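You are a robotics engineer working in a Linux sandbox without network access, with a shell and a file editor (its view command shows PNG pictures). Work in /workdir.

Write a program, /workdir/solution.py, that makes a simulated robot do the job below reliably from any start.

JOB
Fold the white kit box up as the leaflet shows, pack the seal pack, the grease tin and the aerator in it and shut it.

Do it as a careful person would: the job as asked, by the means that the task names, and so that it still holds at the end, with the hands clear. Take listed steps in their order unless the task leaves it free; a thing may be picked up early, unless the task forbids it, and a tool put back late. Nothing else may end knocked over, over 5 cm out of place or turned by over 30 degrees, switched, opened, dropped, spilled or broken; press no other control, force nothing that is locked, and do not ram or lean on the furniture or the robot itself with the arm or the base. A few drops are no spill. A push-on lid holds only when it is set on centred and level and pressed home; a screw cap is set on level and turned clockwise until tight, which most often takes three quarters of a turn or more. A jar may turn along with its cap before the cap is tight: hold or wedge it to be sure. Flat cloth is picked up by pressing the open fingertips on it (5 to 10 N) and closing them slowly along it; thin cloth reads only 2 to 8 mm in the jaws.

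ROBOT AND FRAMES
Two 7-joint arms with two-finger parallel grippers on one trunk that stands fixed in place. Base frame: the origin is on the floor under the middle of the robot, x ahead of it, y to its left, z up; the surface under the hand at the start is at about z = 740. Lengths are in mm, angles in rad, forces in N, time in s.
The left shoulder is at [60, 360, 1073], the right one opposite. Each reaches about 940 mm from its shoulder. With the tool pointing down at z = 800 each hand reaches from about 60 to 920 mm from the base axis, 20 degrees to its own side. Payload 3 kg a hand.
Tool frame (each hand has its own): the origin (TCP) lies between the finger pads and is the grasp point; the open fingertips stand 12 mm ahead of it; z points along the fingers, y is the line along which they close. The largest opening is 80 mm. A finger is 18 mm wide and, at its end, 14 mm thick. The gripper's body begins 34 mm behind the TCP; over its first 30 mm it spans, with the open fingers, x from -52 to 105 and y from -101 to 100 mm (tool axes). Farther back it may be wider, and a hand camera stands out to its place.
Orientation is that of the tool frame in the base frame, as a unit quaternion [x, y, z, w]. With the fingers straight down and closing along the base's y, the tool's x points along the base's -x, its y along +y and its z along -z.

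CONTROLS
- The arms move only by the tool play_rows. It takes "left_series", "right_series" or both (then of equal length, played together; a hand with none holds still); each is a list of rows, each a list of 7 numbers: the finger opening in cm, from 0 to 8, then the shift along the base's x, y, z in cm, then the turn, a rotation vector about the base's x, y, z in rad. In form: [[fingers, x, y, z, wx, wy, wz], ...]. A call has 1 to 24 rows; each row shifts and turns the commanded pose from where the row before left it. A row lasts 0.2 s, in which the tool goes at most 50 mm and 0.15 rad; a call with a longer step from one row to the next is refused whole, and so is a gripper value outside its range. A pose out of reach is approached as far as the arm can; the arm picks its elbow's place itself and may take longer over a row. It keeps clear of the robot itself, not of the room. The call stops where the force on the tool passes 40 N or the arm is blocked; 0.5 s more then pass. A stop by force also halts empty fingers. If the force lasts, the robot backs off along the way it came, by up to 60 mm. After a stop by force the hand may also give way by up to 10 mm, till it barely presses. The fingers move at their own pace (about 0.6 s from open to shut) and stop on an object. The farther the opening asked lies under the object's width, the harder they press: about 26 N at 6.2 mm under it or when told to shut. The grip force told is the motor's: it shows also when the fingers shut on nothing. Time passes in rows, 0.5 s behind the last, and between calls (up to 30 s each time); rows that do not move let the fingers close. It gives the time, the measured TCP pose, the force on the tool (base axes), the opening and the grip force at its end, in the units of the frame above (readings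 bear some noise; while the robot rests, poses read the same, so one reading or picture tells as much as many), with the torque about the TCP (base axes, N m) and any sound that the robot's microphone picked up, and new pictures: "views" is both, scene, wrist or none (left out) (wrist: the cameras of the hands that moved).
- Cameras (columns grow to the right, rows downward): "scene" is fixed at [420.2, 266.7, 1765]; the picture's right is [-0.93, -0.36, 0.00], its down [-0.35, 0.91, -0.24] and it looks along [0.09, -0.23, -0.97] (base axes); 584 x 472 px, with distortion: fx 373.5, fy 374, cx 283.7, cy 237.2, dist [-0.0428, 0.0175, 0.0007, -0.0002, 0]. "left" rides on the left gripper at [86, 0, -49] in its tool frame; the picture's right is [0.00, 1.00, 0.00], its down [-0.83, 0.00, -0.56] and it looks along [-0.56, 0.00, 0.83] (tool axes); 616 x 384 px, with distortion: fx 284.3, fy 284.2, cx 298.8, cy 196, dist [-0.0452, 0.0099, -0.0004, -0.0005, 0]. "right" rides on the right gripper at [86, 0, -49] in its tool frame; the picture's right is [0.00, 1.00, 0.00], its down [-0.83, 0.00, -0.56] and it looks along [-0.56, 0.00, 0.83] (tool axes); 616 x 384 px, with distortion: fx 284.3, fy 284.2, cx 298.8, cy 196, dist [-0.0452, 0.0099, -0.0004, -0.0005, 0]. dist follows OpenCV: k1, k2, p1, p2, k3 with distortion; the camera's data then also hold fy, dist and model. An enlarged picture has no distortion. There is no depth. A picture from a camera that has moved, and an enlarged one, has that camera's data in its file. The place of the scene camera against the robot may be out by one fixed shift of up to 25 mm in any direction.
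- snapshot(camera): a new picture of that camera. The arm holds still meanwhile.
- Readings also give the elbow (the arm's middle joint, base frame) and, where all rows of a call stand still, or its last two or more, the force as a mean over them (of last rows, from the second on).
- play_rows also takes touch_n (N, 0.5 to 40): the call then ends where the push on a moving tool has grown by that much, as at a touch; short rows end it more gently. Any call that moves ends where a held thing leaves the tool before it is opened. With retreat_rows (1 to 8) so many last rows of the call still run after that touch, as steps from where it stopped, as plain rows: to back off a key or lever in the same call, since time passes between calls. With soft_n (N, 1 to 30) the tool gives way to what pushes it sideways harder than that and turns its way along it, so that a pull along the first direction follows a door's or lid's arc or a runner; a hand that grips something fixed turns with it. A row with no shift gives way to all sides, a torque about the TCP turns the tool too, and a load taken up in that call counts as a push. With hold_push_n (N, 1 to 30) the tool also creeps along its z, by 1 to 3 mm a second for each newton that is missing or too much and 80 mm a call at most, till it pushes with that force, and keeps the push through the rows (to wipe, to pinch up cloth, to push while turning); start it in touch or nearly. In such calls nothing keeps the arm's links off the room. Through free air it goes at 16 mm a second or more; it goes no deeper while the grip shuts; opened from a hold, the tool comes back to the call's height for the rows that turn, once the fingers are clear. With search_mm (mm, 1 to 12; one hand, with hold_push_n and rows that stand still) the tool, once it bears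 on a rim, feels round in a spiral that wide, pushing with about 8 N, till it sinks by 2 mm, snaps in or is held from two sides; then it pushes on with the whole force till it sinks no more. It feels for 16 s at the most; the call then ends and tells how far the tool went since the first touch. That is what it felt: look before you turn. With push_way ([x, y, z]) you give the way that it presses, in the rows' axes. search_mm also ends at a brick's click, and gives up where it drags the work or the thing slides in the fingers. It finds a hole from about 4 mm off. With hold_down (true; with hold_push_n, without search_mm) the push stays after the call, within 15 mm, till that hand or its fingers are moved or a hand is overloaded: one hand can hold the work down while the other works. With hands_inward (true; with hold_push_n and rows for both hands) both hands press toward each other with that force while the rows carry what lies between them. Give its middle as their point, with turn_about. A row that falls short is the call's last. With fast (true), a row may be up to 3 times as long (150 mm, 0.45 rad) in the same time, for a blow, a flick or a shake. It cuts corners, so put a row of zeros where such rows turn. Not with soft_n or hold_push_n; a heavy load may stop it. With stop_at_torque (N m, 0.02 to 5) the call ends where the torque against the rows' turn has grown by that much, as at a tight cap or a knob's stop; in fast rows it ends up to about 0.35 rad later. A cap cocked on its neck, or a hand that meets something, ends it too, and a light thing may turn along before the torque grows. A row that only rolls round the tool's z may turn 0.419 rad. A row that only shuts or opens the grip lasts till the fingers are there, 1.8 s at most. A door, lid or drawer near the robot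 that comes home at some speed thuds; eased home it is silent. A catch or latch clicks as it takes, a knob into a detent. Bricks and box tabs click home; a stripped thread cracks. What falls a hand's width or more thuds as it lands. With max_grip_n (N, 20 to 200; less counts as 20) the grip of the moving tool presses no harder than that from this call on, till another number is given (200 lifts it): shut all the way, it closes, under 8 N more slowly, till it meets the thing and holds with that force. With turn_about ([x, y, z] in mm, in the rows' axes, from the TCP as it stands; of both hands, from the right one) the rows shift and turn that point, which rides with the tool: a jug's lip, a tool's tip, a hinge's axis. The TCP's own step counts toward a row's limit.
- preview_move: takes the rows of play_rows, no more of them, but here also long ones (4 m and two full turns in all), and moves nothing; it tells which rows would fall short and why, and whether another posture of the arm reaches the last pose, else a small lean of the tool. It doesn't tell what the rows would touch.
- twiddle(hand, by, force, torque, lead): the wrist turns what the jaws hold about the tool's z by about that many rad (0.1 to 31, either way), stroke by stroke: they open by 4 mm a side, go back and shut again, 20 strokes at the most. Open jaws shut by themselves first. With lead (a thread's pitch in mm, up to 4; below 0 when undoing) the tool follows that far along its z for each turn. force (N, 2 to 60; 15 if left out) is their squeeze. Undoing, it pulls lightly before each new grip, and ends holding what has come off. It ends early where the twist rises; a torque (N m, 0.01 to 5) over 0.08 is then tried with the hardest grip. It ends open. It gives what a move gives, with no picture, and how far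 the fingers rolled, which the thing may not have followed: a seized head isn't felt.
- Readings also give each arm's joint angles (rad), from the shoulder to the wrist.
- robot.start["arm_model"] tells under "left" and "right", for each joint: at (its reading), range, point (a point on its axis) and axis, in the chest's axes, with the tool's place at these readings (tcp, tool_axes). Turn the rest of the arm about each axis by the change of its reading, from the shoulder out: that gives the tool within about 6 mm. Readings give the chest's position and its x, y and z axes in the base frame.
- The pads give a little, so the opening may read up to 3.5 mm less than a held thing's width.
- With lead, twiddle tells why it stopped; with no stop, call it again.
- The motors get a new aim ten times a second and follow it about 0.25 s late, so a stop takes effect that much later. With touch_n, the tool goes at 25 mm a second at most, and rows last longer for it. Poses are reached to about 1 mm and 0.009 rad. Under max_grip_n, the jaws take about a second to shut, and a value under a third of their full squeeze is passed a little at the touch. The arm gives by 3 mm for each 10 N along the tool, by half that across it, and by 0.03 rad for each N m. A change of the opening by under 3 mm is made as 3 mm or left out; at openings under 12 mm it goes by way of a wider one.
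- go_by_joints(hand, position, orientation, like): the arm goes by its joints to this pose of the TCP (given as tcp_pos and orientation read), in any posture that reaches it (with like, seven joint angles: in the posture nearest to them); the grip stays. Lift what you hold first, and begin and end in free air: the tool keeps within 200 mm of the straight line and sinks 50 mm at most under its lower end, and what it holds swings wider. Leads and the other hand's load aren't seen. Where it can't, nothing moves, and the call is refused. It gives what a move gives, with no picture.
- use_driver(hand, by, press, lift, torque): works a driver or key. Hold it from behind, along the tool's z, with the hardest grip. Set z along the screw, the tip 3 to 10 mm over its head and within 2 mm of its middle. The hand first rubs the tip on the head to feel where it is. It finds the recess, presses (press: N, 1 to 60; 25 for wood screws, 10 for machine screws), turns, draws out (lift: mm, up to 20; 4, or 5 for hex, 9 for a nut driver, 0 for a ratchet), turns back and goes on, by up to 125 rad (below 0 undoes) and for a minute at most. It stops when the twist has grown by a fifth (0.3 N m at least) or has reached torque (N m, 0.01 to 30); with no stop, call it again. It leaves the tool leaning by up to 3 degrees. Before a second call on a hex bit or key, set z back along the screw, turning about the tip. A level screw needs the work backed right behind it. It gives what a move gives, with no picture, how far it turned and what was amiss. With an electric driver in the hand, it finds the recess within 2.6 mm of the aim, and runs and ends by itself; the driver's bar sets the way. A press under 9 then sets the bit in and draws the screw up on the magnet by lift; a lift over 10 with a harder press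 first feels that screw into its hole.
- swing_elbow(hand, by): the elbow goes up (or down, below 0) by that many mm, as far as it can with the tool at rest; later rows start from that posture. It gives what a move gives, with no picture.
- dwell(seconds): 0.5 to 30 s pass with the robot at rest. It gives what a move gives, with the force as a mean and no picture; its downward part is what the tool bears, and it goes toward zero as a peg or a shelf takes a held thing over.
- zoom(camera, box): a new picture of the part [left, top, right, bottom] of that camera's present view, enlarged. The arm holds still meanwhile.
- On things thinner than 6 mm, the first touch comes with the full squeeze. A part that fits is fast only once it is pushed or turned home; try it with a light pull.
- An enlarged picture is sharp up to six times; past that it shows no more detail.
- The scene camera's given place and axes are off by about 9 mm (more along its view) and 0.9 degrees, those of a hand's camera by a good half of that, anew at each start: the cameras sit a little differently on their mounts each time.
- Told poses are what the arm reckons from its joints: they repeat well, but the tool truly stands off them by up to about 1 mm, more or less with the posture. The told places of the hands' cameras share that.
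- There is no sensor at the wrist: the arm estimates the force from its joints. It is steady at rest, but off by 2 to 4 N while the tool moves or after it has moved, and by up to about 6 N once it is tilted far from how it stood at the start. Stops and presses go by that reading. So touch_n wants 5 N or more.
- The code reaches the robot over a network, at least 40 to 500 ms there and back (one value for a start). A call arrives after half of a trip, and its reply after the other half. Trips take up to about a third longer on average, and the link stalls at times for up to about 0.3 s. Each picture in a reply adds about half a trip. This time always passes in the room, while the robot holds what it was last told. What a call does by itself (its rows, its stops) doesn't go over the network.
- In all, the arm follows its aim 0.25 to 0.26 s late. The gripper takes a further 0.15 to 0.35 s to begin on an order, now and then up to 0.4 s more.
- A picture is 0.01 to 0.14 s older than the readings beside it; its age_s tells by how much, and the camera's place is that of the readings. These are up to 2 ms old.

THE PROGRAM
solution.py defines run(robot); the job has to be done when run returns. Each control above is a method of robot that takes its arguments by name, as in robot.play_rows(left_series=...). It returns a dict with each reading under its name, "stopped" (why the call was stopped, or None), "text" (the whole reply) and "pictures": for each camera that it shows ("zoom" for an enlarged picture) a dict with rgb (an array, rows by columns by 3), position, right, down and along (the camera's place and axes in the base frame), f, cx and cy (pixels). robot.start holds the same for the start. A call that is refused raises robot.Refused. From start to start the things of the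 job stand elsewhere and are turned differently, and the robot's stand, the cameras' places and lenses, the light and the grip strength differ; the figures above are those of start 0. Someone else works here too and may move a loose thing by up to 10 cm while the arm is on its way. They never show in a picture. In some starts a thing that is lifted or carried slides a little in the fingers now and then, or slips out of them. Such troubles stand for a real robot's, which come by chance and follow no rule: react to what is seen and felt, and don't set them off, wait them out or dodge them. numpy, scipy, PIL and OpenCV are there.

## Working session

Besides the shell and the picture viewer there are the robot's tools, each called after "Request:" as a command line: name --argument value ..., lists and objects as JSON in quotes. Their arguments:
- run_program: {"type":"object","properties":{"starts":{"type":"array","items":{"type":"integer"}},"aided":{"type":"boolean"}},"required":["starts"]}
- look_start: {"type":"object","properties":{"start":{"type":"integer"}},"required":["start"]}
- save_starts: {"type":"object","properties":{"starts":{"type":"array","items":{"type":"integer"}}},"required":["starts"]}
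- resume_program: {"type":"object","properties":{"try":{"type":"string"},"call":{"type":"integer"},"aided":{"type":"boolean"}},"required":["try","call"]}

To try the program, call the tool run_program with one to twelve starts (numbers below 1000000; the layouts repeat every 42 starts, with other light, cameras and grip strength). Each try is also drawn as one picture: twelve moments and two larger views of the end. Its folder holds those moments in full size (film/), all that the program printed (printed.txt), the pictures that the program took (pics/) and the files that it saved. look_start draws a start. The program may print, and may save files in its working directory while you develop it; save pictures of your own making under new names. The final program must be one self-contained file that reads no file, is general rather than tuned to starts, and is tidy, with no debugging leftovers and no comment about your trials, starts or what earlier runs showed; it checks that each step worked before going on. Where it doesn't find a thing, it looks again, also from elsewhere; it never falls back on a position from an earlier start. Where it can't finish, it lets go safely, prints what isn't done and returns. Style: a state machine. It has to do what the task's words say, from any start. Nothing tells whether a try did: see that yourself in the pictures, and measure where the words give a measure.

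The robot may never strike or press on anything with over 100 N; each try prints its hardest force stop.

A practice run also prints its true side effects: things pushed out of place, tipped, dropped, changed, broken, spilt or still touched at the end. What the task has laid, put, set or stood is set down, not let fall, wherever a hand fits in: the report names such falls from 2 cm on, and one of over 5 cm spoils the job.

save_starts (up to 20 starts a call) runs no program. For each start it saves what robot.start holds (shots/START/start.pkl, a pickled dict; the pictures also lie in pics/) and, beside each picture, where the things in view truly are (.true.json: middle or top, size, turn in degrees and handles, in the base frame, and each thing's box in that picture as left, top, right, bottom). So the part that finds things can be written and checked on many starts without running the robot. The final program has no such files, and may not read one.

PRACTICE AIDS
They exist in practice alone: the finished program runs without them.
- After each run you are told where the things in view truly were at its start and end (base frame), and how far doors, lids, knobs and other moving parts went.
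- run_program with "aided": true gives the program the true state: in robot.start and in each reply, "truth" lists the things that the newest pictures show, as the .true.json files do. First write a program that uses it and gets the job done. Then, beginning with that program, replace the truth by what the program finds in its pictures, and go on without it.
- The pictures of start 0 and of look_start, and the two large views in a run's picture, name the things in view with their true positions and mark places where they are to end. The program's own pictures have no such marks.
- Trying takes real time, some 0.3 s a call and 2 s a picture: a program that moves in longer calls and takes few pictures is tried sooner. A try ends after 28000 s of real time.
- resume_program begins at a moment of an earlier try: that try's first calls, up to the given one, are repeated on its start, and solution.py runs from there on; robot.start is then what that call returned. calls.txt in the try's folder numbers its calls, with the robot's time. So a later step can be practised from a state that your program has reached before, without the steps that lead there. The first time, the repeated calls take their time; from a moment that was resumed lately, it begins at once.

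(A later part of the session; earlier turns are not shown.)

Request:
run_program --starts '[42,43,44,45,46,48,49,50,51,52,53,55]' --aided true

```text
start 42: the program ran to its end; ended at 768 s after 418 calls; force stops 0; side effects: none; picture: runs/084_start42/film.png
truly, at the start (base frame, mm): white kit box middle [692.0, -15.0, 741.0], turned 173.0 degrees; seal pack middle [565.0, 465.0, 750.0], turned 175.0 degrees; white kit box inside top [692.0, -17.0, 743.0], turned 173.0 degrees; grease tin middle [727.0, 253.0, 750.0], turned 86.0 degrees; aerator middle [536.0, -171.0, 749.0], turned -81.0 degrees; white kit box right back ear middle [562.0, -120.0, 741.0], turned to 0.0 degrees (shut 90.0, open 0.0); white kit box back wall middle [677.0, -135.0, 741.0], turned to -0.0 degrees (shut 90.0, open 0.0); white kit box right lid wing middle [557.0, -239.0, 741.0], turned to 0.0 degrees (shut 90.0, open 0.0); white kit box right side middle [578.0, -1.0, 741.0], turned to 0.0 degrees (shut 90.0, open 0.0); white kit box lid middle [662.0, -250.0, 741.0], turned to 0.0 degrees (shut 90.0, open 0.0); white kit box left back ear middle [791.0, -149.0, 741.0], turned to 0.0 degrees (shut 90.0, open 0.0); white kit box right front ear middle [593.0, 121.0, 741.0], turned to -0.0 degrees (shut 90.0, open 0.0); white kit box left lid wing middle [767.0, -266.0, 741.0], turned to 0.0 degrees (shut 90.0, open 0.0); white kit box lid flap middle [648.0, -360.0, 741.0], turned to 0.0 degrees (shut 90.0, open 0.0); white kit box left side middle [807.0, -30.0, 741.0], turned to 0.0 degrees (shut 90.0, open 0.0); white kit box inner wall middle [715.0, 158.0, 741.0], turned to 0.0 degrees (shut 90.0, open 0.0)
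truly, at the end (base frame, mm): white kit box inside top [591.0, 94.0, 743.0], turned -177.0 degrees; white kit box wall top middle [585.0, 189.0, 790.0], turned to 84.9 degrees (shut 90.0, open 0.0); white kit box front wall middle [585.0, 192.0, 766.0], turned to 89.5 degrees (shut 90.0, open 0.0); white kit box inner wall middle [585.0, 186.0, 766.0], turned to 95.5 degrees (shut 90.0, open 0.0); white kit box lid flap middle [585.0, 181.0, 763.0], turned to 83.6 degrees (shut 90.0, open 0.0); white kit box lid middle [591.0, 88.0, 786.0], turned to 94.6 degrees (shut 90.0, open 0.0); white kit box back wall middle [596.0, -2.0, 766.0], turned to 87.5 degrees (shut 90.0, open 0.0); white kit box left side middle [682.0, 101.0, 766.0], turned to 89.9 degrees (shut 90.0, open 0.0); white kit box left lid wing middle [678.0, 96.0, 767.0], turned to 87.8 degrees (shut 90.0, open 0.0); white kit box right lid wing middle [503.0, 86.0, 767.0], turned to 87.8 degrees (shut 90.0, open 0.0); white kit box right side middle [499.0, 90.0, 766.0], turned to 89.9 degrees (shut 90.0, open 0.0)
truly, parts that move: white kit box right back ear turns from 90 (shut) to 0 (open) degrees: 0 at the start, -11.8 to 135.2 on the way, 89.4 at the end; white kit box back wall turns from 90 (shut) to 0 (open) degrees: -0 at the start, -2.8 to 87.5 on the way, 87.5 at the end; white kit box right lid wing turns from 90 (shut) to 0 (open) degrees: 0 at the start, -0.1 to 102.9 on the way, 87.8 at the end; white kit box right side turns from 90 (shut) to 0 (open) degrees: 0 at the start, -0.1 to 141.5 on the way, 89.9 at the end; white kit box lid turns from 90 (shut) to 0 (open) degrees: 0 at the start, -1.6 to 94.7 on the way, 94.6 at the end; white kit box left back ear turns from 90 (shut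) to 0 (open) degrees: 0 at the start, -10.5 to 134.8 on the way, 89.4 at the end; white kit box right front ear turns from 90 (shut) to 0 (open) degrees: -0 at the start, -11.5 to 134.8 on the way, 89.6 at the end; white kit box left lid wing turns from 90 (shut) to 0 (open) degrees: 0 at the start, 0 to 103.1 on the way, 87.8 at the end

start 43: the program ran to its end; ended at 365 s after 278 calls; force stops 0; side effects: none; picture: runs/084_start43/film.png
truly, at the start (base frame, mm): white kit box middle [628.0, -46.0, 741.0], turned 161.0 degrees; seal pack middle [649.0, 268.0, 750.0], turned 162.0 degrees; white kit box inside top [627.0, -48.0, 743.0], turned 161.0 degrees; grease tin middle [484.0, 307.0, 750.0], turned -130.0 degrees; aerator middle [782.0, -411.0, 749.0], turned -110.0 degrees; white kit box inner wall middle [684.0, 120.0, 741.0], turned to 0.0 degrees (shut 90.0, open 0.0); white kit box wall top middle [675.0, 94.0, 741.0], turned to -0.0 degrees (shut 90.0, open 0.0); white kit box right front ear middle [557.0, 107.0, 741.0], turned to -0.0 degrees (shut 90.0, open 0.0); white kit box front wall middle [666.0, 68.0, 741.0], turned to -0.0 degrees (shut 90.0, open 0.0); white kit box back wall middle [589.0, -161.0, 741.0], turned to -0.0 degrees (shut 90.0, open 0.0); white kit box lid middle [552.0, -270.0, 741.0], turned to 0.0 degrees (shut 90.0, open 0.0); white kit box right lid wing middle [451.0, -239.0, 741.0], turned to 0.0 degrees (shut 90.0, open 0.0); white kit box right back ear middle [480.0, -123.0, 741.0], turned to 0.0 degrees (shut 90.0, open 0.0); white kit box left front ear middle [776.0, 33.0, 741.0], turned to -0.0 degrees (shut 90.0, open 0.0); white kit box left lid wing middle [651.0, -307.0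, 741.0], turned to 0.0 degrees (shut 90.0, open 0.0); white kit box left back ear middle [698.0, -197.0, 741.0], turned to 0.0 degrees (shut 90.0, open 0.0)
truly, at the end (base frame, mm): white kit box middle [628.0, -46.0, 741.0], turned 161.0 degrees; seal pack middle [621.0, 436.0, 750.0], turned 166.0 degrees; white kit box inside top [627.0, -48.0, 743.0], turned 161.0 degrees; grease tin middle [484.0, 307.0, 750.0], turned -130.0 degrees; aerator middle [782.0, -411.0, 749.0], turned -110.0 degrees; white kit box lid flap middle [516.0, -375.0, 741.0], turned to 0.0 degrees (shut 90.0, open 0.0); white kit box left lid wing middle [651.0, -307.0, 741.0], turned to 0.0 degrees (shut 90.0, open 0.0); white kit box lid middle [552.0, -270.0, 741.0], turned to 0.0 degrees (shut 90.0, open 0.0); white kit box inner wall middle [684.0, 120.0, 741.0], turned to 0.0 degrees (shut 90.0, open 0.0); white kit box right front ear middle [557.0, 107.0, 741.0], turned to -0.0 degrees (shut 90.0, open 0.0); white kit box right lid wing middle [451.0, -239.0, 741.0], turned to 0.0 degrees (shut 90.0, open 0.0); white kit box wall top middle [675.0, 94.0, 741.0], turned to -0.0 degrees (shut 90.0, open 0.0); white kit box left back ear middle [698.0, -197.0, 741.0], turned to 0.0 degrees (shut 90.0, open 0.0); white kit box back wall middle [589.0, -161.0, 741.0], turned to -0.0 degrees (shut 90.0, open 0.0); white kit box front wall middle [666.0, 68.0, 741.0], turned to -0.0 degrees (shut 90.0, open 0.0); drilled block middle [635.0, 810.0, 749.0], turned -90.0 degrees
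truly, parts that move: white kit box inner wall turns from 90 (shut) to 0 (open) degrees: 0 at the start, 0 to 0 on the way, 0 at the end; white kit box wall top turns from 90 (shut) to 0 (open) degrees: -0 at the start, -0 to -0 on the way, -0 at the end; white kit box right front ear turns from 90 (shut) to 0 (open) degrees: -0 at the start, -0 to -0 on the way, -0 at the end; white kit box front wall turns from 90 (shut) to 0 (open) degrees: -0 at the start, -0 to -0 on the way, -0 at the end; white kit box back wall turns from 90 (shut) to 0 (open) degrees: -0 at the start, -0 to -0 on the way, -0 at the end; white kit box lid turns from 90 (shut) to 0 (open) degrees: 0 at the start, 0 to 0 on the way, 0 at the end; white kit box right lid wing turns from 90 (shut) to 0 (open) degrees: 0 at the start, 0 to 0 on the way, 0 at the end; white kit box right back ear turns from 90 (shut) to 0 (open) degrees: 0 at the start, 0 to 0 on the way, 0 at the end

start 44: the program ran to its end; ended at 763 s after 420 calls; force stops 0; side effects: none; picture: runs/084_start44/film.png
truly, at the start (base frame, mm): white kit box middle [688.0, -111.0, 741.0], turned -172.0 degrees; seal pack middle [556.0, 269.0, 750.0], turned -109.0 degrees; white kit box inside top [688.0, -113.0, 743.0], turned -172.0 degrees; grease tin middle [642.0, 286.0, 750.0], turned -149.0 degrees; aerator middle [558.0, -420.0, 749.0], turned -3.0 degrees; white kit box right back ear middle [590.0, -246.0, 741.0], turned to 0.0 degrees (shut 90.0, open 0.0); white kit box right lid wing middle [615.0, -363.0, 741.0], turned to 0.0 degrees (shut 90.0, open 0.0); white kit box back wall middle [704.0, -231.0, 741.0], turned to -0.0 degrees (shut 90.0, open 0.0); white kit box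 lid middle [720.0, -346.0, 741.0], turned to 0.0 degrees (shut 90.0, open 0.0); white kit box right side middle [573.0, -127.0, 741.0], turned to 0.0 degrees (shut 90.0, open 0.0); white kit box left back ear middle [818.0, -215.0, 741.0], turned to 0.0 degrees (shut 90.0, open 0.0); white kit box inner wall middle [665.0, 62.0, 741.0], turned to 0.0 degrees (shut 90.0, open 0.0); white kit box left lid wing middle [825.0, -335.0, 741.0], turned to 0.0 degrees (shut 90.0, open 0.0); white kit box lid flap middle [734.0, -456.0, 741.0], turned to 0.0 degrees (shut 90.0, open 0.0); white kit box right front ear middle [557.0, -6.0, 741.0], turned to -0.0 degrees (shut 90.0, open 0.0); white kit box wall top middle [668.0, 35.0, 741.0], turned to -0.0 degrees (shut 90.0, open 0.0)
truly, at the end (base frame, mm): white kit box middle [552.0, 97.0, 741.0], turned -177.0 degrees; white kit box left lid wing middle [640.0, 97.0, 767.0], turned to 88.0 degrees (shut 90.0, open 0.0); white kit box left side middle [643.0, 102.0, 766.0], turned to 91.4 degrees (shut 90.0, open 0.0); white kit box lid middle [553.0, 90.0, 786.0], turned to 94.6 degrees (shut 90.0, open 0.0); white kit box left back ear middle [621.0, 7.0, 765.0], turned to 89.5 degrees (shut 90.0, open 0.0); white kit box wall top middle [547.0, 191.0, 790.0], turned to 86.5 degrees (shut 90.0, open 0.0); white kit box left front ear middle [609.0, 194.0, 765.0], turned to 89.6 degrees (shut 90.0, open 0.0); white kit box back wall middle [557.0, 0.0, 766.0], turned to 87.5 degrees (shut 90.0, open 0.0); white kit box inner wall middle [547.0, 187.0, 766.0], turned to 92.8 degrees (shut 90.0, open 0.0); white kit box lid flap middle [548.0, 182.0, 763.0], turned to 85.0 degrees (shut 90.0, open 0.0); white kit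 box front wall middle [547.0, 194.0, 766.0], turned to 89.4 degrees (shut 90.0, open 0.0); white kit box right lid wing middle [465.0, 88.0, 767.0], turned to 87.8 degrees (shut 90.0, open 0.0); white kit box right back ear middle [493.0, 0.0, 766.0], turned to 89.4 degrees (shut 90.0, open 0.0); white kit box right side middle [461.0, 92.0, 766.0], turned to 89.8 degrees (shut 90.0, open 0.0); leaflet middle [990.0, -47.0, 873.0], turned -87.0 degrees
truly, parts that move: white kit box right back ear turns from 90 (shut) to 0 (open) degrees: 0 at the start, -13.6 to 135.3 on the way, 89.4 at the end; white kit box right lid wing turns from 90 (shut) to 0 (open) degrees: 0 at the start, -0.1 to 103.1 on the way, 87.8 at the end; white kit box back wall turns from 90 (shut) to 0 (open) degrees: -0 at the start, -2.9 to 87.5 on the way, 87.5 at the end; white kit box lid turns from 90 (shut) to 0 (open) degrees: 0 at the start, -1.6 to 94.7 on the way, 94.6 at the end; white kit box right side turns from 90 (shut) to 0 (open) degrees: 0 at the start, 0 to 142.4 on the way, 89.8 at the end; white kit box left back ear turns from 90 (shut) to 0 (open) degrees: 0 at the start, -8.4 to 136.2 on the way, 89.5 at the end; white kit box inner wall turns from 90 (shut) to 0 (open) degrees: 0 at the start, 0 to 108.8 on the way, 92.8 at the end; white kit box left lid wing turns from 90 (shut) to 0 (open) degrees: 0 at the start, 0 to 103 on the way, 88 at the end

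start 45: the program ran to its end; ended at 903 s after 481 calls; force stops 0; side effects: none; picture: runs/084_start45/film.png
truly, at the start (base frame, mm): white kit box middle [600.0, 180.0, 741.0], turned 150.0 degrees; seal pack middle [777.0, 541.0, 750.0], turned 45.0 degrees; white kit box inside top [599.0, 179.0, 743.0], turned 150.0 degrees; grease tin middle [661.0, 403.0, 750.0], turned -61.0 degrees; aerator middle [564.0, -254.0, 749.0], turned 22.0 degrees; white kit box lid middle [481.0, -24.0, 741.0], turned to 0.0 degrees (shut 90.0, open 0.0); white kit box right front ear middle [561.0, 344.0, 741.0], turned to -0.0 degrees (shut 90.0, open 0.0); white kit box right side middle [500.0, 238.0, 741.0], turned to 0.0 degrees (shut 90.0, open 0.0); white kit box lid flap middle [426.0, -120.0, 741.0], turned to 0.0 degrees (shut 90.0, open 0.0); white kit box left lid wing middle [571.0, -80.0, 741.0], turned to 0.0 degrees (shut 90.0, open 0.0); white kit box right lid wing middle [388.0, 26.0, 741.0], turned to 0.0 degrees (shut 90.0, open 0.0); white kit box back wall middle [539.0, 76.0, 741.0], turned to -0.0 degrees (shut 90.0, open 0.0); white kit box left back ear middle [639.0, 18.0, 741.0], turned to 0.0 degrees (shut 90.0, open 0.0); white kit box front wall middle [660.0, 285.0, 741.0], turned to -0.0 degrees (shut 90.0, open 0.0); white kit box right back ear middle [440.0, 134.0, 741.0], turned to 0.0 degrees (shut 90.0, open 0.0); white kit box wall top middle [674.0, 308.0, 741.0], turned to -0.0 degrees (shut 90.0, open 0.0)
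truly, at the end (base frame, mm): white kit box inside top [560.0, 92.0, 743.0], turned -179.0 degrees; white kit box wall top middle [559.0, 187.0, 790.0], turned to 85.2 degrees (shut 90.0, open 0.0); white kit box front wall middle [559.0, 191.0, 766.0], turned to 89.5 degrees (shut 90.0, open 0.0); white kit box inner wall middle [559.0, 184.0, 766.0], turned to 95.2 degrees (shut 90.0, open 0.0); white kit box lid flap middle [559.0, 180.0, 763.0], turned to 85.0 degrees (shut 90.0, open 0.0); white kit box lid middle [560.0, 88.0, 786.0], turned to 93.4 degrees (shut 90.0, open 0.0); white kit box left lid wing middle [647.0, 91.0, 767.0], turned to 87.8 degrees (shut 90.0, open 0.0); white kit box left side middle [651.0, 95.0, 766.0], turned to 89.6 degrees (shut 90.0, open 0.0); white kit box back wall middle [561.0, -3.0, 766.0], turned to 88.7 degrees (shut 90.0, open 0.0); white kit box right lid wing middle [472.0, 89.0, 767.0], turned to 87.8 degrees (shut 90.0, open 0.0); white kit box right side middle [468.0, 93.0, 766.0], turned to 89.9 degrees (shut 90.0, open 0.0)
truly, parts that move: white kit box lid turns from 90 (shut) to 0 (open) degrees: 0 at the start, -1.6 to 94.6 on the way, 93.4 at the end; white kit box right front ear turns from 90 (shut) to 0 (open) degrees: -0 at the start, -11.1 to 134.8 on the way, 89.6 at the end; white kit box right side turns from 90 (shut) to 0 (open) degrees: 0 at the start, -0.1 to 141.3 on the way, 89.9 at the end; white kit box lid flap turns from 90 (shut) to 0 (open) degrees: 0 at the start, -11 to 109.1 on the way, 85 at the end; white kit box left lid wing turns from 90 (shut) to 0 (open) degrees: 0 at the start, 0 to 102.8 on the way, 87.8 at the end; white kit box right lid wing turns from 90 (shut)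 to 0 (open) degrees: 0 at the start, 0 to 103.7 on the way, 87.8 at the end; white kit box back wall turns from 90 (shut) to 0 (open) degrees: -0 at the start, -2.8 to 88.7 on the way, 88.7 at the end; white kit box left back ear turns from 90 (shut) to 0 (open) degrees: 0 at the start, -10.4 to 135 on the way, 89.5 at the end

start 46: the program ran to its end; ended at 868 s after 427 calls; force stops 0; side effects: none; picture: runs/084_start46/film.png
truly, at the start (base frame, mm): white kit box middle [517.0, 80.0, 741.0], turned -156.0 degrees; seal pack middle [665.0, 531.0, 750.0], turned -169.0 degrees; white kit box inside top [517.0, 79.0, 743.0], turned -156.0 degrees; grease tin middle [414.0, 509.0, 750.0], turned 169.0 degrees; aerator middle [401.0, -197.0, 749.0], turned -155.0 degrees; white kit box right back ear middle [460.0, -76.0, 741.0], turned to 0.0 degrees (shut 90.0, open 0.0); white kit box right side middle [411.0, 33.0, 741.0], turned to 0.0 degrees (shut 90.0, open 0.0); white kit box back wall middle [565.0, -30.0, 741.0], turned to -0.0 degrees (shut 90.0, open 0.0); white kit box right lid wing middle [517.0, -182.0, 741.0], turned to 0.0 degrees (shut 90.0, open 0.0); white kit box right front ear middle [361.0, 145.0, 741.0], turned to -0.0 degrees (shut 90.0, open 0.0); white kit box inner wall middle [446.0, 240.0, 741.0], turned to 0.0 degrees (shut 90.0, open 0.0); white kit box lid middle [612.0, -136.0, 741.0], turned to 0.0 degrees (shut 90.0, open 0.0); white kit box front wall middle [468.0, 191.0, 741.0], turned to -0.0 degrees (shut 90.0, open 0.0); white kit box wall top middle [457.0, 216.0, 741.0], turned to -0.0 degrees (shut 90.0, open 0.0); white kit box left front ear middle [573.0, 239.0, 741.0], turned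 to -0.0 degrees (shut 90.0, open 0.0); white kit box left back ear middle [671.0, 17.0, 741.0], turned to 0.0 degrees (shut 90.0, open 0.0)
truly, at the end (base frame, mm): white kit box inside top [555.0, 88.0, 743.0], turned -175.0 degrees; white kit box wall top middle [547.0, 183.0, 790.0], turned to 84.8 degrees (shut 90.0, open 0.0); white kit box front wall middle [547.0, 186.0, 766.0], turned to 89.5 degrees (shut 90.0, open 0.0); white kit box inner wall middle [547.0, 179.0, 766.0], turned to 95.6 degrees (shut 90.0, open 0.0); white kit box lid flap middle [548.0, 175.0, 763.0], turned to 83.5 degrees (shut 90.0, open 0.0); white kit box lid middle [556.0, 82.0, 786.0], turned to 94.6 degrees (shut 90.0, open 0.0); white kit box back wall middle [563.0, -8.0, 766.0], turned to 87.5 degrees (shut 90.0, open 0.0); white kit box left side middle [646.0, 97.0, 766.0], turned to 89.8 degrees (shut 90.0, open 0.0); white kit box left lid wing middle [643.0, 92.0, 767.0], turned to 87.8 degrees (shut 90.0, open 0.0); white kit box right back ear middle [499.0, -9.0, 765.0], turned to 89.4 degrees (shut 90.0, open 0.0); white kit box right lid wing middle [468.0, 77.0, 767.0], turned to 87.8 degrees (shut 90.0, open 0.0); white kit box right side middle [464.0, 82.0, 766.0], turned to 89.9 degrees (shut 90.0, open 0.0); leaflet middle [901.0, 142.0, 873.0], turned -84.0 degrees
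truly, parts that move: white kit box right back ear turns from 90 (shut) to 0 (open) degrees: 0 at the start, -13.4 to 134.9 on the way, 89.4 at the end; white kit box right side turns from 90 (shut) to 0 (open) degrees: 0 at the start, 0 to 142.3 on the way, 89.9 at the end; white kit box back wall turns from 90 (shut) to 0 (open) degrees: -0 at the start, -2.9 to 89.7 on the way, 87.5 at the end; white kit box right lid wing turns from 90 (shut) to 0 (open) degrees: 0 at the start, -0.2 to 103.2 on the way, 87.8 at the end; white kit box right front ear turns from 90 (shut) to 0 (open) degrees: -0 at the start, -13.1 to 135 on the way, 89.6 at the end; white kit box inner wall turns from 90 (shut) to 0 (open) degrees: 0 at the start, 0 to 108.6 on the way, 95.6 at the end; white kit box lid turns from 90 (shut) to 0 (open) degrees: 0 at the start, -1.7 to 94.7 on the way, 94.6 at the end; white kit box front wall turns from 90 (shut) to 0 (open) degrees: -0 at the start, -0 to 91.2 on the way, 89.5 at the end

start 48: the program ran to its end; ended at 788 s after 398 calls; force stops 0; side effects: none; picture: runs/084_start48/film.png
truly, at the start (base frame, mm): white kit box middle [525.0, 43.0, 741.0], turned -172.0 degrees; seal pack middle [567.0, 428.0, 750.0], turned 154.0 degrees; white kit box inside top [525.0, 41.0, 743.0], turned -172.0 degrees; grease tin middle [680.0, 375.0, 750.0], turned -2.0 degrees; aerator middle [581.0, -484.0, 749.0], turned -43.0 degrees; white kit box inner wall middle [501.0, 216.0, 741.0], turned to 0.0 degrees (shut 90.0, open 0.0); white kit box wall top middle [505.0, 190.0, 741.0], turned to -0.0 degrees (shut 90.0, open 0.0); white kit box left front ear middle [623.0, 180.0, 741.0], turned to -0.0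 degrees (shut 90.0, open 0.0); white kit box front wall middle [508.0, 163.0, 741.0], turned to -0.0 degrees (shut 90.0, open 0.0); white kit box left back ear middle [655.0, -61.0, 741.0], turned to 0.0 degrees (shut 90.0, open 0.0); white kit box back wall middle [541.0, -77.0, 741.0], turned to -0.0 degrees (shut 90.0, open 0.0); white kit box left lid wing middle [662.0, -180.0, 741.0], turned to 0.0 degrees (shut 90.0, open 0.0); white kit box lid middle [557.0, -191.0, 741.0], turned to 0.0 degrees (shut 90.0, open 0.0); white kit box right front ear middle [394.0, 149.0, 741.0], turned to -0.0 degrees (shut 90.0, open 0.0); white kit box left side middle [639.0, 59.0, 741.0], turned to 0.0 degrees (shut 90.0, open 0.0); leaflet middle [854.0, 31.0, 873.0], turned -91.0 degrees
truly, at the end (base frame, mm): white kit box inside top [520.0, 93.0, 743.0], turned -176.0 degrees; white kit box wall top middle [513.0, 188.0, 790.0], turned to 84.6 degrees (shut 90.0, open 0.0); white kit box front wall middle [512.0, 191.0, 766.0], turned to 89.5 degrees (shut 90.0, open 0.0); white kit box inner wall middle [513.0, 184.0, 767.0], turned to 95.9 degrees (shut 90.0, open 0.0); white kit box lid flap middle [513.0, 180.0, 763.0], turned to 84.3 degrees (shut 90.0, open 0.0); white kit box lid middle [520.0, 88.0, 786.0], turned to 94.0 degrees (shut 90.0, open 0.0); white kit box back wall middle [527.0, -3.0, 766.0], turned to 88.1 degrees (shut 90.0, open 0.0); white kit box left lid wing middle [607.0, 97.0, 767.0], turned to 87.8 degrees (shut 90.0, open 0.0); white kit box left side middle [611.0, 101.0, 766.0], turned to 89.9 degrees (shut 90.0, open 0.0); white kit box right lid wing middle [432.0, 84.0, 767.0], turned to 87.8 degrees (shut 90.0, open 0.0);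 white kit box right side middle [428.0, 88.0, 766.0], turned to 89.9 degrees (shut 90.0, open 0.0); leaflet middle [854.0, 31.0, 873.0], turned -91.0 degrees
truly, parts that move: white kit box inner wall turns from 90 (shut) to 0 (open) degrees: 0 at the start, 0 to 111.2 on the way, 95.9 at the end; white kit box wall top turns from 90 (shut) to 0 (open) degrees: -0 at the start, -0 to 97.7 on the way, 84.6 at the end; white kit box left front ear turns from 90 (shut) to 0 (open) degrees: -0 at the start, -11.3 to 135.4 on the way, 89.6 at the end; white kit box front wall turns from 90 (shut) to 0 (open) degrees: -0 at the start, -0 to 91.1 on the way, 89.5 at the end; white kit box left back ear turns from 90 (shut) to 0 (open) degrees: 0 at the start, -11.6 to 135 on the way, 89.5 at the end; white kit box back wall turns from 90 (shut) to 0 (open) degrees: -0 at the start, -2.9 to 88.1 on the way, 88.1 at the end; white kit box left lid wing turns from 90 (shut) to 0 (open) degrees: 0 at the start, 0 to 102.8 on the way, 87.8 at the end; white kit box lid turns from 90 (shut) to 0 (open) degrees: 0 at the start, -1.6 to 94.6 on the way, 94 at the end

start 49: the program ran to its end; ended at 733 s after 409 calls; force stops 0; side effects: none; picture: runs/084_start49/film.png
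truly, at the start (base frame, mm): white kit box middle [623.0, 140.0, 741.0], turned 167.0 degrees; seal pack middle [453.0, 488.0, 750.0], turned -145.0 degrees; white kit box inside top [623.0, 138.0, 743.0], turned 167.0 degrees; grease tin middle [447.0, 263.0, 750.0], turned 84.0 degrees; aerator middle [441.0, -301.0, 749.0], turned -154.0 degrees; white kit box right lid wing middle [467.0, -71.0, 741.0], turned to 0.0 degrees (shut 90.0, open 0.0); white kit box right back ear middle [484.0, 48.0, 741.0], turned to 0.0 degrees (shut 90.0, open 0.0); white kit box right front ear middle [538.0, 284.0, 741.0], turned to -0.0 degrees (shut 90.0, open 0.0); white kit box lid middle [571.0, -91.0, 741.0], turned to 0.0 degrees (shut 90.0, open 0.0); white kit box right side middle [511.0, 165.0, 741.0], turned to 0.0 degrees (shut 90.0, open 0.0); white kit box back wall middle [597.0, 22.0, 741.0], turned to -0.0 degrees (shut 90.0, open 0.0); white kit box wall top middle [656.0, 284.0, 741.0], turned to -0.0 degrees (shut 90.0, open 0.0); white kit box inner wall middle [662.0, 310.0, 741.0], turned to 0.0 degrees (shut 90.0, open 0.0); white kit box front wall middle [650.0, 257.0, 741.0], turned to -0.0 degrees (shut 90.0, open 0.0); white kit box lid flap middle [547.0, -199.0, 741.0], turned to 0.0 degrees (shut 90.0, open 0.0); white kit box left lid wing middle [674.0, -117.0, 741.0], turned to 0.0 degrees (shut 90.0, open 0.0)
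truly, at the end (base frame, mm): white kit box inside top [572.0, 92.0, 743.0], turned -180.0 degrees; white kit box wall top middle [571.0, 187.0, 790.0], turned to 84.1 degrees (shut 90.0, open 0.0); white kit box front wall middle [571.0, 190.0, 766.0], turned to 89.4 degrees (shut 90.0, open 0.0); white kit box inner wall middle [571.0, 183.0, 767.0], turned to 95.0 degrees (shut 90.0, open 0.0); white kit box lid flap middle [572.0, 179.0, 767.0], turned to 86.6 degrees (shut 90.0, open 0.0); white kit box lid middle [572.0, 86.0, 788.0], turned to 93.2 degrees (shut 90.0, open 0.0); white kit box left lid wing middle [660.0, 90.0, 769.0], turned to 87.7 degrees (shut 90.0, open 0.0); white kit box left side middle [664.0, 94.0, 766.0], turned to 89.3 degrees (shut 90.0, open 0.0); white kit box back wall middle [573.0, -4.0, 766.0], turned to 87.6 degrees (shut 90.0, open 0.0); white kit box right lid wing middle [484.0, 89.0, 769.0], turned to 87.8 degrees (shut 90.0, open 0.0); white kit box right side middle [481.0, 93.0, 766.0], turned to 89.9 degrees (shut 90.0, open 0.0); leaflet middle [942.0, 126.0, 873.0], turned -92.0 degrees
truly, parts that move: white kit box right lid wing turns from 90 (shut) to 0 (open) degrees: 0 at the start, 0 to 103.9 on the way, 87.8 at the end; white kit box right back ear turns from 90 (shut) to 0 (open) degrees: 0 at the start, -9.9 to 134.4 on the way, 89.4 at the end; white kit box right front ear turns from 90 (shut) to 0 (open) degrees: -0 at the start, -9.6 to 134.7 on the way, 89.6 at the end; white kit box lid turns from 90 (shut) to 0 (open) degrees: 0 at the start, -1.6 to 93.2 on the way, 93.2 at the end; white kit box right side turns from 90 (shut) to 0 (open) degrees: 0 at the start, 0 to 140.6 on the way, 89.9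 at the end; white kit box back wall turns from 90 (shut) to 0 (open) degrees: -0 at the start, -2.8 to 87.7 on the way, 87.6 at the end; white kit box wall top turns from 90 (shut) to 0 (open) degrees: -0 at the start, -0 to 97.4 on the way, 84.1 at the end; white kit box inner wall turns from 90 (shut) to 0 (open) degrees: 0 at the start, 0 to 108.4 on the way, 95 at the end

start 50: the program ran to its end; ended at 864 s after 473 calls; force stops 2, the hardest at 42 N; side effects: none; picture: runs/084_start50/film.png
truly, at the start (base frame, mm): white kit box middle [627.0, 99.0, 741.0], turned 170.0 degrees; seal pack middle [445.0, 217.0, 750.0], turned -24.0 degrees; white kit box inside top [626.0, 97.0, 743.0], turned 170.0 degrees; grease tin middle [629.0, 377.0, 750.0], turned 158.0 degrees; aerator middle [710.0, -383.0, 749.0], turned 116.0 degrees; white kit box inner wall middle [658.0, 271.0, 741.0], turned to 0.0 degrees (shut 90.0, open 0.0); white kit box right front ear middle [535.0, 240.0, 741.0], turned to -0.0 degrees (shut 90.0, open 0.0); white kit box wall top middle [653.0, 245.0, 741.0], turned to -0.0 degrees (shut 90.0, open 0.0); white kit box lid flap middle [564.0, -243.0, 741.0], turned to 0.0 degrees (shut 90.0, open 0.0); white kit box lid middle [584.0, -133.0, 741.0], turned to 0.0 degrees (shut 90.0, open 0.0); white kit box right lid wing middle [479.0, -118.0, 741.0], turned to 0.0 degrees (shut 90.0, open 0.0); white kit box front wall middle [648.0, 218.0, 741.0], turned to -0.0 degrees (shut 90.0, open 0.0); white kit box left lid wing middle [688.0, -156.0, 741.0], turned to 0.0 degrees (shut 90.0, open 0.0); white kit box back wall middle [605.0, -20.0, 741.0], turned to -0.0 degrees (shut 90.0, open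 0.0); white kit box right back ear middle [491.0, 2.0, 741.0], turned to 0.0 degrees (shut 90.0, open 0.0); white kit box left front ear middle [762.0, 199.0, 741.0], turned to -0.0 degrees (shut 90.0, open 0.0)
truly, at the end (base frame, mm): white kit box inside top [573.0, 77.0, 743.0], turned 179.0 degrees; white kit box wall top middle [574.0, 172.0, 790.0], turned to 85.3 degrees (shut 90.0, open 0.0); white kit box front wall middle [574.0, 176.0, 766.0], turned to 89.5 degrees (shut 90.0, open 0.0); white kit box inner wall middle [574.0, 169.0, 766.0], turned to 95.1 degrees (shut 90.0, open 0.0); white kit box lid flap middle [574.0, 165.0, 763.0], turned to 83.5 degrees (shut 90.0, open 0.0); white kit box lid middle [573.0, 72.0, 786.0], turned to 94.6 degrees (shut 90.0, open 0.0); white kit box back wall middle [572.0, -19.0, 766.0], turned to 87.5 degrees (shut 90.0, open 0.0); white kit box left side middle [665.0, 78.0, 766.0], turned to 89.6 degrees (shut 90.0, open 0.0); white kit box left lid wing middle [661.0, 73.0, 767.0], turned to 87.8 degrees (shut 90.0, open 0.0); white kit box right back ear middle [507.0, -14.0, 766.0], turned to 89.4 degrees (shut 90.0, open 0.0); white kit box right lid wing middle [485.0, 76.0, 767.0], turned to 87.8 degrees (shut 90.0, open 0.0); white kit box right side middle [482.0, 80.0, 766.0], turned to 89.8 degrees (shut 90.0, open 0.0); leaflet middle [964.0, -16.0, 873.0], turned -86.0 degrees
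truly, parts that move: white kit box inner wall turns from 90 (shut) to 0 (open) degrees: 0 at the start, 0 to 111.1 on the way, 95.1 at the end; white kit box right front ear turns from 90 (shut) to 0 (open) degrees: -0 at the start, -7.5 to 134.6 on the way, 89.6 at the end; white kit box wall top turns from 90 (shut) to 0 (open) degrees: -0 at the start, -0 to 97.1 on the way, 85.3 at the end; white kit box lid flap turns from 90 (shut) to 0 (open) degrees: 0 at the start, -11.5 to 103.7 on the way, 83.5 at the end; white kit box lid turns from 90 (shut) to 0 (open) degrees: 0 at the start, -1.6 to 94.7 on the way, 94.6 at the end; white kit box right lid wing turns from 90 (shut) to 0 (open) degrees: 0 at the start, -0.4 to 102.8 on the way, 87.8 at the end; white kit box front wall turns from 90 (shut) to 0 (open) degrees: -0 at the start, -0 to 91.2 on the way, 89.5 at the end; white kit box left lid wing turns from 90 (shut) to 0 (open) degrees: 0 at the start, 0 to 103.4 on the way, 87.8 at the end

start 51: the program ran to its end; ended at 853 s after 478 calls; force stops 0; side effects: none; picture: runs/084_start51/film.png
truly, at the start (base frame, mm): white kit box middle [666.0, 48.0, 741.0], turned 143.0 degrees; seal pack middle [528.0, 422.0, 750.0], turned -104.0 degrees; white kit box inside top [665.0, 46.0, 743.0], turned 143.0 degrees; grease tin middle [656.0, 389.0, 750.0], turned 40.0 degrees; aerator middle [609.0, -474.0, 749.0], turned -110.0 degrees; white kit box lid middle [523.0, -140.0, 741.0], turned to 0.0 degrees (shut 90.0, open 0.0); white kit box left lid wing middle [605.0, -207.0, 741.0], turned to 0.0 degrees (shut 90.0, open 0.0); white kit box lid flap middle [456.0, -229.0, 741.0], turned to 0.0 degrees (shut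 90.0, open 0.0); white kit box back wall middle [593.0, -49.0, 741.0], turned to -0.0 degrees (shut 90.0, open 0.0); white kit box left back ear middle [685.0, -118.0, 741.0], turned to 0.0 degrees (shut 90.0, open 0.0); white kit box right lid wing middle [437.0, -79.0, 741.0], turned to 0.0 degrees (shut 90.0, open 0.0); white kit box right front ear middle [648.0, 215.0, 741.0], turned to -0.0 degrees (shut 90.0, open 0.0); white kit box right side middle [574.0, 118.0, 741.0], turned to 0.0 degrees (shut 90.0, open 0.0); white kit box right back ear middle [501.0, 22.0, 741.0], turned to 0.0 degrees (shut 90.0, open 0.0); white kit box left side middle [758.0, -22.0, 741.0], turned to 0.0 degrees (shut 90.0, open 0.0); white kit box front wall middle [739.0, 144.0, 741.0], turned to -0.0 degrees (shut 90.0, open 0.0)
truly, at the end (base frame, mm): white kit box inside top [557.0, 96.0, 743.0], turned 179.0 degrees; white kit box left lid wing middle [645.0, 92.0, 769.0], turned to 87.7 degrees (shut 90.0, open 0.0); white kit box left side middle [649.0, 97.0, 766.0], turned to 89.5 degrees (shut 90.0, open 0.0); leaflet middle [970.0, 142.0, 873.0], turned -83.0 degrees; white kit box lid middle [557.0, 90.0, 788.0], turned to 93.8 degrees (shut 90.0, open 0.0); white kit box wall top middle [558.0, 191.0, 790.0], turned to 85.6 degrees (shut 90.0, open 0.0); white kit box right lid wing middle [469.0, 94.0, 769.0], turned to 87.8 degrees (shut 90.0, open 0.0); white kit box right side middle [465.0, 98.0, 766.0], turned to 89.9 degrees (shut 90.0, open 0.0); white kit box lid flap middle [558.0, 183.0, 766.0], turned to 85.9 degrees (shut 90.0, open 0.0); white kit box inner wall middle [558.0, 187.0, 766.0], turned to 93.5 degrees (shut 90.0, open 0.0); white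 kit box back wall middle [556.0, 0.0, 766.0], turned to 87.4 degrees (shut 90.0, open 0.0); white kit box front wall middle [558.0, 194.0, 766.0], turned to 89.4 degrees (shut 90.0, open 0.0)
truly, parts that move: white kit box lid turns from 90 (shut) to 0 (open) degrees: 0 at the start, -1.6 to 93.8 on the way, 93.8 at the end; white kit box left lid wing turns from 90 (shut) to 0 (open) degrees: 0 at the start, 0 to 103 on the way, 87.7 at the end; white kit box lid flap turns from 90 (shut) to 0 (open) degrees: 0 at the start, -11.2 to 106.5 on the way, 85.9 at the end; white kit box back wall turns from 90 (shut) to 0 (open) degrees: -0 at the start, -2.8 to 87.4 on the way, 87.4 at the end; white kit box left back ear turns from 90 (shut) to 0 (open) degrees: 0 at the start, -7.7 to 135.2 on the way, 89.4 at the end; white kit box right lid wing turns from 90 (shut) to 0 (open) degrees: 0 at the start, -0.1 to 103.1 on the way, 87.8 at the end; white kit box right front ear turns from 90 (shut) to 0 (open) degrees: -0 at the start, -8 to 134.8 on the way, 89.6 at the end; white kit box right side turns from 90 (shut) to 0 (open) degrees: 0 at the start, 0 to 139.9 on the way, 89.9 at the end

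start 52: the program ran to its end; ended at 889 s after 446 calls; force stops 0; side effects: none; picture: runs/084_start52/film.png
truly, at the start (base frame, mm): white kit box middle [655.0, 20.0, 741.0], turned 160.0 degrees; seal pack middle [601.0, 355.0, 750.0], turned 72.0 degrees; white kit box inside top [654.0, 18.0, 743.0], turned 160.0 degrees; grease tin middle [779.0, 295.0, 750.0], turned -69.0 degrees; aerator middle [574.0, -474.0, 749.0], turned 2.0 degrees; white kit box left lid wing middle [671.0, -242.0, 741.0], turned to 0.0 degrees (shut 90.0, open 0.0); white kit box lid middle [573.0, -202.0, 741.0], turned to 0.0 degrees (shut 90.0, open 0.0); white kit box lid flap middle [534.0, -306.0, 741.0], turned to 0.0 degrees (shut 90.0, open 0.0); white kit box left back ear middle [721.0, -133.0, 741.0], turned to 0.0 degrees (shut 90.0, open 0.0); white kit box back wall middle [613.0, -94.0, 741.0], turned to -0.0 degrees (shut 90.0, open 0.0); white kit box right lid wing middle [472.0, -168.0, 741.0], turned to 0.0 degrees (shut 90.0, open 0.0); white kit box right back ear middle [505.0, -53.0, 741.0], turned to 0.0 degrees (shut 90.0, open 0.0); white kit box right front ear middle [589.0, 174.0, 741.0], turned to -0.0 degrees (shut 90.0, open 0.0); white kit box left side middle [763.0, -21.0, 741.0], turned to 0.0 degrees (shut 90.0, open 0.0); white kit box inner wall middle [715.0, 184.0, 741.0], turned to 0.0 degrees (shut 90.0, open 0.0); white kit box wall top middle [706.0, 159.0, 741.0], turned to -0.0 degrees (shut 90.0, open 0.0)
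truly, at the end (base frame, mm): white kit box inside top [597.0, 95.0, 743.0], turned 179.0 degrees; white kit box wall top middle [598.0, 190.0, 790.0], turned to 85.0 degrees (shut 90.0, open 0.0); white kit box lid flap middle [598.0, 182.0, 769.0], turned to 86.9 degrees (shut 90.0, open 0.0); white kit box front wall middle [598.0, 193.0, 766.0], turned to 89.4 degrees (shut 90.0, open 0.0); white kit box inner wall middle [598.0, 186.0, 766.0], turned to 94.1 degrees (shut 90.0, open 0.0); white kit box lid middle [597.0, 89.0, 789.0], turned to 92.8 degrees (shut 90.0, open 0.0); white kit box left lid wing middle [685.0, 91.0, 770.0], turned to 87.8 degrees (shut 90.0, open 0.0); white kit box left side middle [688.0, 95.0, 766.0], turned to 89.9 degrees (shut 90.0, open 0.0); white kit box back wall middle [596.0, -1.0, 766.0], turned to 87.5 degrees (shut 90.0, open 0.0); white kit box right lid wing middle [509.0, 94.0, 770.0], turned to 87.8 degrees (shut 90.0, open 0.0); white kit box right side middle [505.0, 98.0, 766.0], turned to 89.8 degrees (shut 90.0, open 0.0); white kit box right back ear middle [531.0, 4.0, 766.0], turned to 89.4 degrees (shut 90.0, open 0.0); leaflet middle [956.0, -103.0, 873.0], turned -98.0 degrees
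truly, parts that move: white kit box left lid wing turns from 90 (shut) to 0 (open) degrees: 0 at the start, 0 to 103.1 on the way, 87.8 at the end; white kit box lid turns from 90 (shut) to 0 (open) degrees: 0 at the start, -1.6 to 92.8 on the way, 92.8 at the end; white kit box lid flap turns from 90 (shut) to 0 (open) degrees: 0 at the start, -11.4 to 107.5 on the way, 86.9 at the end; white kit box left back ear turns from 90 (shut) to 0 (open) degrees: 0 at the start, -8.5 to 134.9 on the way, 89.4 at the end; white kit box back wall turns from 90 (shut) to 0 (open) degrees: -0 at the start, -2.8 to 87.7 on the way, 87.5 at the end; white kit box right lid wing turns from 90 (shut) to 0 (open) degrees: 0 at the start, -0.2 to 102.9 on the way, 87.8 at the end; white kit box right back ear turns from 90 (shut) to 0 (open) degrees: 0 at the start, -7.9 to 135.2 on the way, 89.4 at the end; white kit box right front ear turns from 90 (shut) to 0 (open) degrees: -0 at the start, -7.5 to 134.7 on the way, 89.6 at the end

start 53: the program ran to its end; ended at 714 s after 397 calls; force stops 0; side effects: none; picture: runs/084_start53/film.png
truly, at the start (base frame, mm): white kit box middle [706.0, 146.0, 741.0], turned -174.0 degrees; seal pack middle [533.0, 413.0, 750.0], turned -155.0 degrees; white kit box inside top [706.0, 144.0, 743.0], turned -174.0 degrees; grease tin middle [526.0, 522.0, 750.0], turned -88.0 degrees; aerator middle [504.0, -279.0, 749.0], turned 108.0 degrees; white kit box right back ear middle [603.0, 15.0, 741.0], turned to 0.0 degrees (shut 90.0, open 0.0); white kit box right lid wing middle [624.0, -103.0, 741.0], turned to 0.0 degrees (shut 90.0, open 0.0); white kit box back wall middle [718.0, 26.0, 741.0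], turned to -0.0 degrees (shut 90.0, open 0.0); white kit box right side middle [591.0, 134.0, 741.0], turned to 0.0 degrees (shut 90.0, open 0.0); white kit box right front ear middle [579.0, 256.0, 741.0], turned to -0.0 degrees (shut 90.0, open 0.0); white kit box lid middle [729.0, -89.0, 741.0], turned to 0.0 degrees (shut 90.0, open 0.0); white kit box inner wall middle [689.0, 320.0, 741.0], turned to 0.0 degrees (shut 90.0, open 0.0); white kit box wall top middle [692.0, 293.0, 741.0], turned to -0.0 degrees (shut 90.0, open 0.0); white kit box front wall middle [694.0, 266.0, 741.0], turned to -0.0 degrees (shut 90.0, open 0.0); white kit box lid flap middle [740.0, -200.0, 741.0], turned to 0.0 degrees (shut 90.0, open 0.0); white kit box left back ear middle [833.0, 37.0, 741.0], turned to 0.0 degrees (shut 90.0, open 0.0)
truly, at the end (base frame, mm): white kit box inside top [561.0, 97.0, 743.0], turned -177.0 degrees; white kit box wall top middle [556.0, 192.0, 790.0], turned to 85.2 degrees (shut 90.0, open 0.0); white kit box lid flap middle [556.0, 184.0, 768.0], turned to 86.7 degrees (shut 90.0, open 0.0); white kit box front wall middle [556.0, 195.0, 766.0], turned to 89.4 degrees (shut 90.0, open 0.0); white kit box inner wall middle [556.0, 188.0, 766.0], turned to 93.9 degrees (shut 90.0, open 0.0); white kit box lid middle [561.0, 91.0, 789.0], turned to 92.9 degrees (shut 90.0, open 0.0); white kit box left lid wing middle [648.0, 99.0, 770.0], turned to 87.7 degrees (shut 90.0, open 0.0); white kit box left side middle [652.0, 103.0, 766.0], turned to 89.4 degrees (shut 90.0, open 0.0); white kit box back wall middle [565.0, 1.0, 766.0], turned to 87.5 degrees (shut 90.0, open 0.0); white kit box right lid wing middle [473.0, 90.0, 770.0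], turned to 87.8 degrees (shut 90.0, open 0.0); white kit box right side middle [469.0, 94.0, 766.0], turned to 89.9 degrees (shut 90.0, open 0.0)
truly, parts that move: white kit box right back ear turns from 90 (shut) to 0 (open) degrees: 0 at the start, -11.3 to 135.2 on the way, 89.4 at the end; white kit box right lid wing turns from 90 (shut) to 0 (open) degrees: 0 at the start, 0 to 103.2 on the way, 87.8 at the end; white kit box back wall turns from 90 (shut) to 0 (open) degrees: -0 at the start, -2.9 to 87.7 on the way, 87.5 at the end; white kit box right side turns from 90 (shut) to 0 (open) degrees: 0 at the start, 0 to 141.3 on the way, 89.9 at the end; white kit box right front ear turns from 90 (shut) to 0 (open) degrees: -0 at the start, -11 to 134.3 on the way, 89.6 at the end; white kit box lid turns from 90 (shut) to 0 (open) degrees: 0 at the start, -1.7 to 92.9 on the way, 92.9 at the end; white kit box inner wall turns from 90 (shut) to 0 (open) degrees: 0 at the start, 0 to 108.9 on the way, 93.9 at the end; white kit box wall top turns from 90 (shut) to 0 (open) degrees: -0 at the start, -0 to 97.2 on the way, 85.2 at the end

start 55: the program ran to its end; ended at 944 s after 489 calls; force stops 0; side effects: none; picture: runs/084_start55/film.png
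truly, at the start (base frame, mm): white kit box middle [627.0, 112.0, 741.0], turned 155.0 degrees; seal pack middle [752.0, 383.0, 750.0], turned -110.0 degrees; white kit box inside top [626.0, 111.0, 743.0], turned 155.0 degrees; grease tin middle [501.0, 447.0, 750.0], turned 96.0 degrees; aerator middle [679.0, -328.0, 749.0], turned -89.0 degrees; white kit box left lid wing middle [621.0, -149.0, 741.0], turned to 0.0 degrees (shut 90.0, open 0.0); white kit box left back ear middle [680.0, -46.0, 741.0], turned to 0.0 degrees (shut 90.0, open 0.0); white kit box lid middle [526.0, -102.0, 741.0], turned to 0.0 degrees (shut 90.0, open 0.0); white kit box back wall middle [575.0, 3.0, 741.0], turned to -0.0 degrees (shut 90.0, open 0.0); white kit box left side middle [731.0, 63.0, 741.0], turned to 0.0 degrees (shut 90.0, open 0.0); leaflet middle [925.0, 49.0, 873.0], turned -94.0 degrees; white kit box right front ear middle [574.0, 272.0, 741.0], turned to -0.0 degrees (shut 90.0, open 0.0); white kit box lid flap middle [479.0, -202.0, 741.0], turned to 0.0 degrees (shut 90.0, open 0.0); white kit box right side middle [522.0, 162.0, 741.0], turned to 0.0 degrees (shut 90.0, open 0.0); white kit box right lid wing middle [429.0, -59.0, 741.0], turned to 0.0 degrees (shut 90.0, open 0.0); white kit box right back ear middle [471.0, 53.0, 741.0], turned to 0.0 degrees (shut 90.0, open 0.0)
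truly, at the end (base frame, mm): white kit box middle [548.0, 97.0, 741.0], turned -179.0 degrees; white kit box wall top middle [546.0, 190.0, 790.0], turned to 85.5 degrees (shut 90.0, open 0.0); white kit box left lid wing middle [636.0, 94.0, 767.0], turned to 88.0 degrees (shut 90.0, open 0.0); white kit box left side middle [639.0, 99.0, 766.0], turned to 91.5 degrees (shut 90.0, open 0.0); white kit box lid middle [548.0, 90.0, 786.0], turned to 94.6 degrees (shut 90.0, open 0.0); white kit box left front ear middle [608.0, 192.0, 765.0], turned to 89.6 degrees (shut 90.0, open 0.0); white kit box inner wall middle [546.0, 187.0, 766.0], turned to 93.7 degrees (shut 90.0, open 0.0); white kit box lid flap middle [546.0, 182.0, 763.0], turned to 85.0 degrees (shut 90.0, open 0.0); white kit box front wall middle [546.0, 194.0, 766.0], turned to 89.4 degrees (shut 90.0, open 0.0); white kit box left back ear middle [614.0, 5.0, 765.0], turned to 89.5 degrees (shut 90.0, open 0.0); white kit box back wall middle [550.0, -1.0, 766.0], turned to 87.5 degrees (shut 90.0, open 0.0); white kit box right lid wing middle [460.0, 91.0, 767.0], turned to 87.8 degrees (shut 90.0, open 0.0); white kit box right side middle [456.0, 95.0, 766.0], turned to 89.9 degrees (shut 90.0, open 0.0); white kit box right back ear middle [485.0, 2.0, 765.0], turned to 89.4 degrees (shut 90.0, open 0.0); leaflet middle [925.0, 49.0, 873.0], turned -94.0 degrees
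truly, parts that move: white kit box left lid wing turns from 90 (shut) to 0 (open) degrees: 0 at the start, 0 to 102.6 on the way, 88 at the end; white kit box left back ear turns from 90 (shut) to 0 (open) degrees: 0 at the start, -9.8 to 135.1 on the way, 89.5 at the end; white kit box lid turns from 90 (shut) to 0 (open) degrees: 0 at the start, -1.7 to 94.7 on the way, 94.6 at the end; white kit box back wall turns from 90 (shut) to 0 (open) degrees: -0 at the start, -3 to 90.5 on the way, 87.5 at the end; white kit box left side turns from 90 (shut) to 0 (open) degrees: 0 at the start, 0 to 140.6 on the way, 91.5 at the end; white kit box right front ear turns from 90 (shut) to 0 (open) degrees: -0 at the start, -12.7 to 134.8 on the way, 89.6 at the end; white kit box lid flap turns from 90 (shut) to 0 (open) degrees: 0 at the start, -11.3 to 108.6 on the way, 85 at the end; white kit box right side turns from 90 (shut) to 0 (open) degrees: 0 at the start, 0 to 142.1 on the way, 89.9 at the end
```

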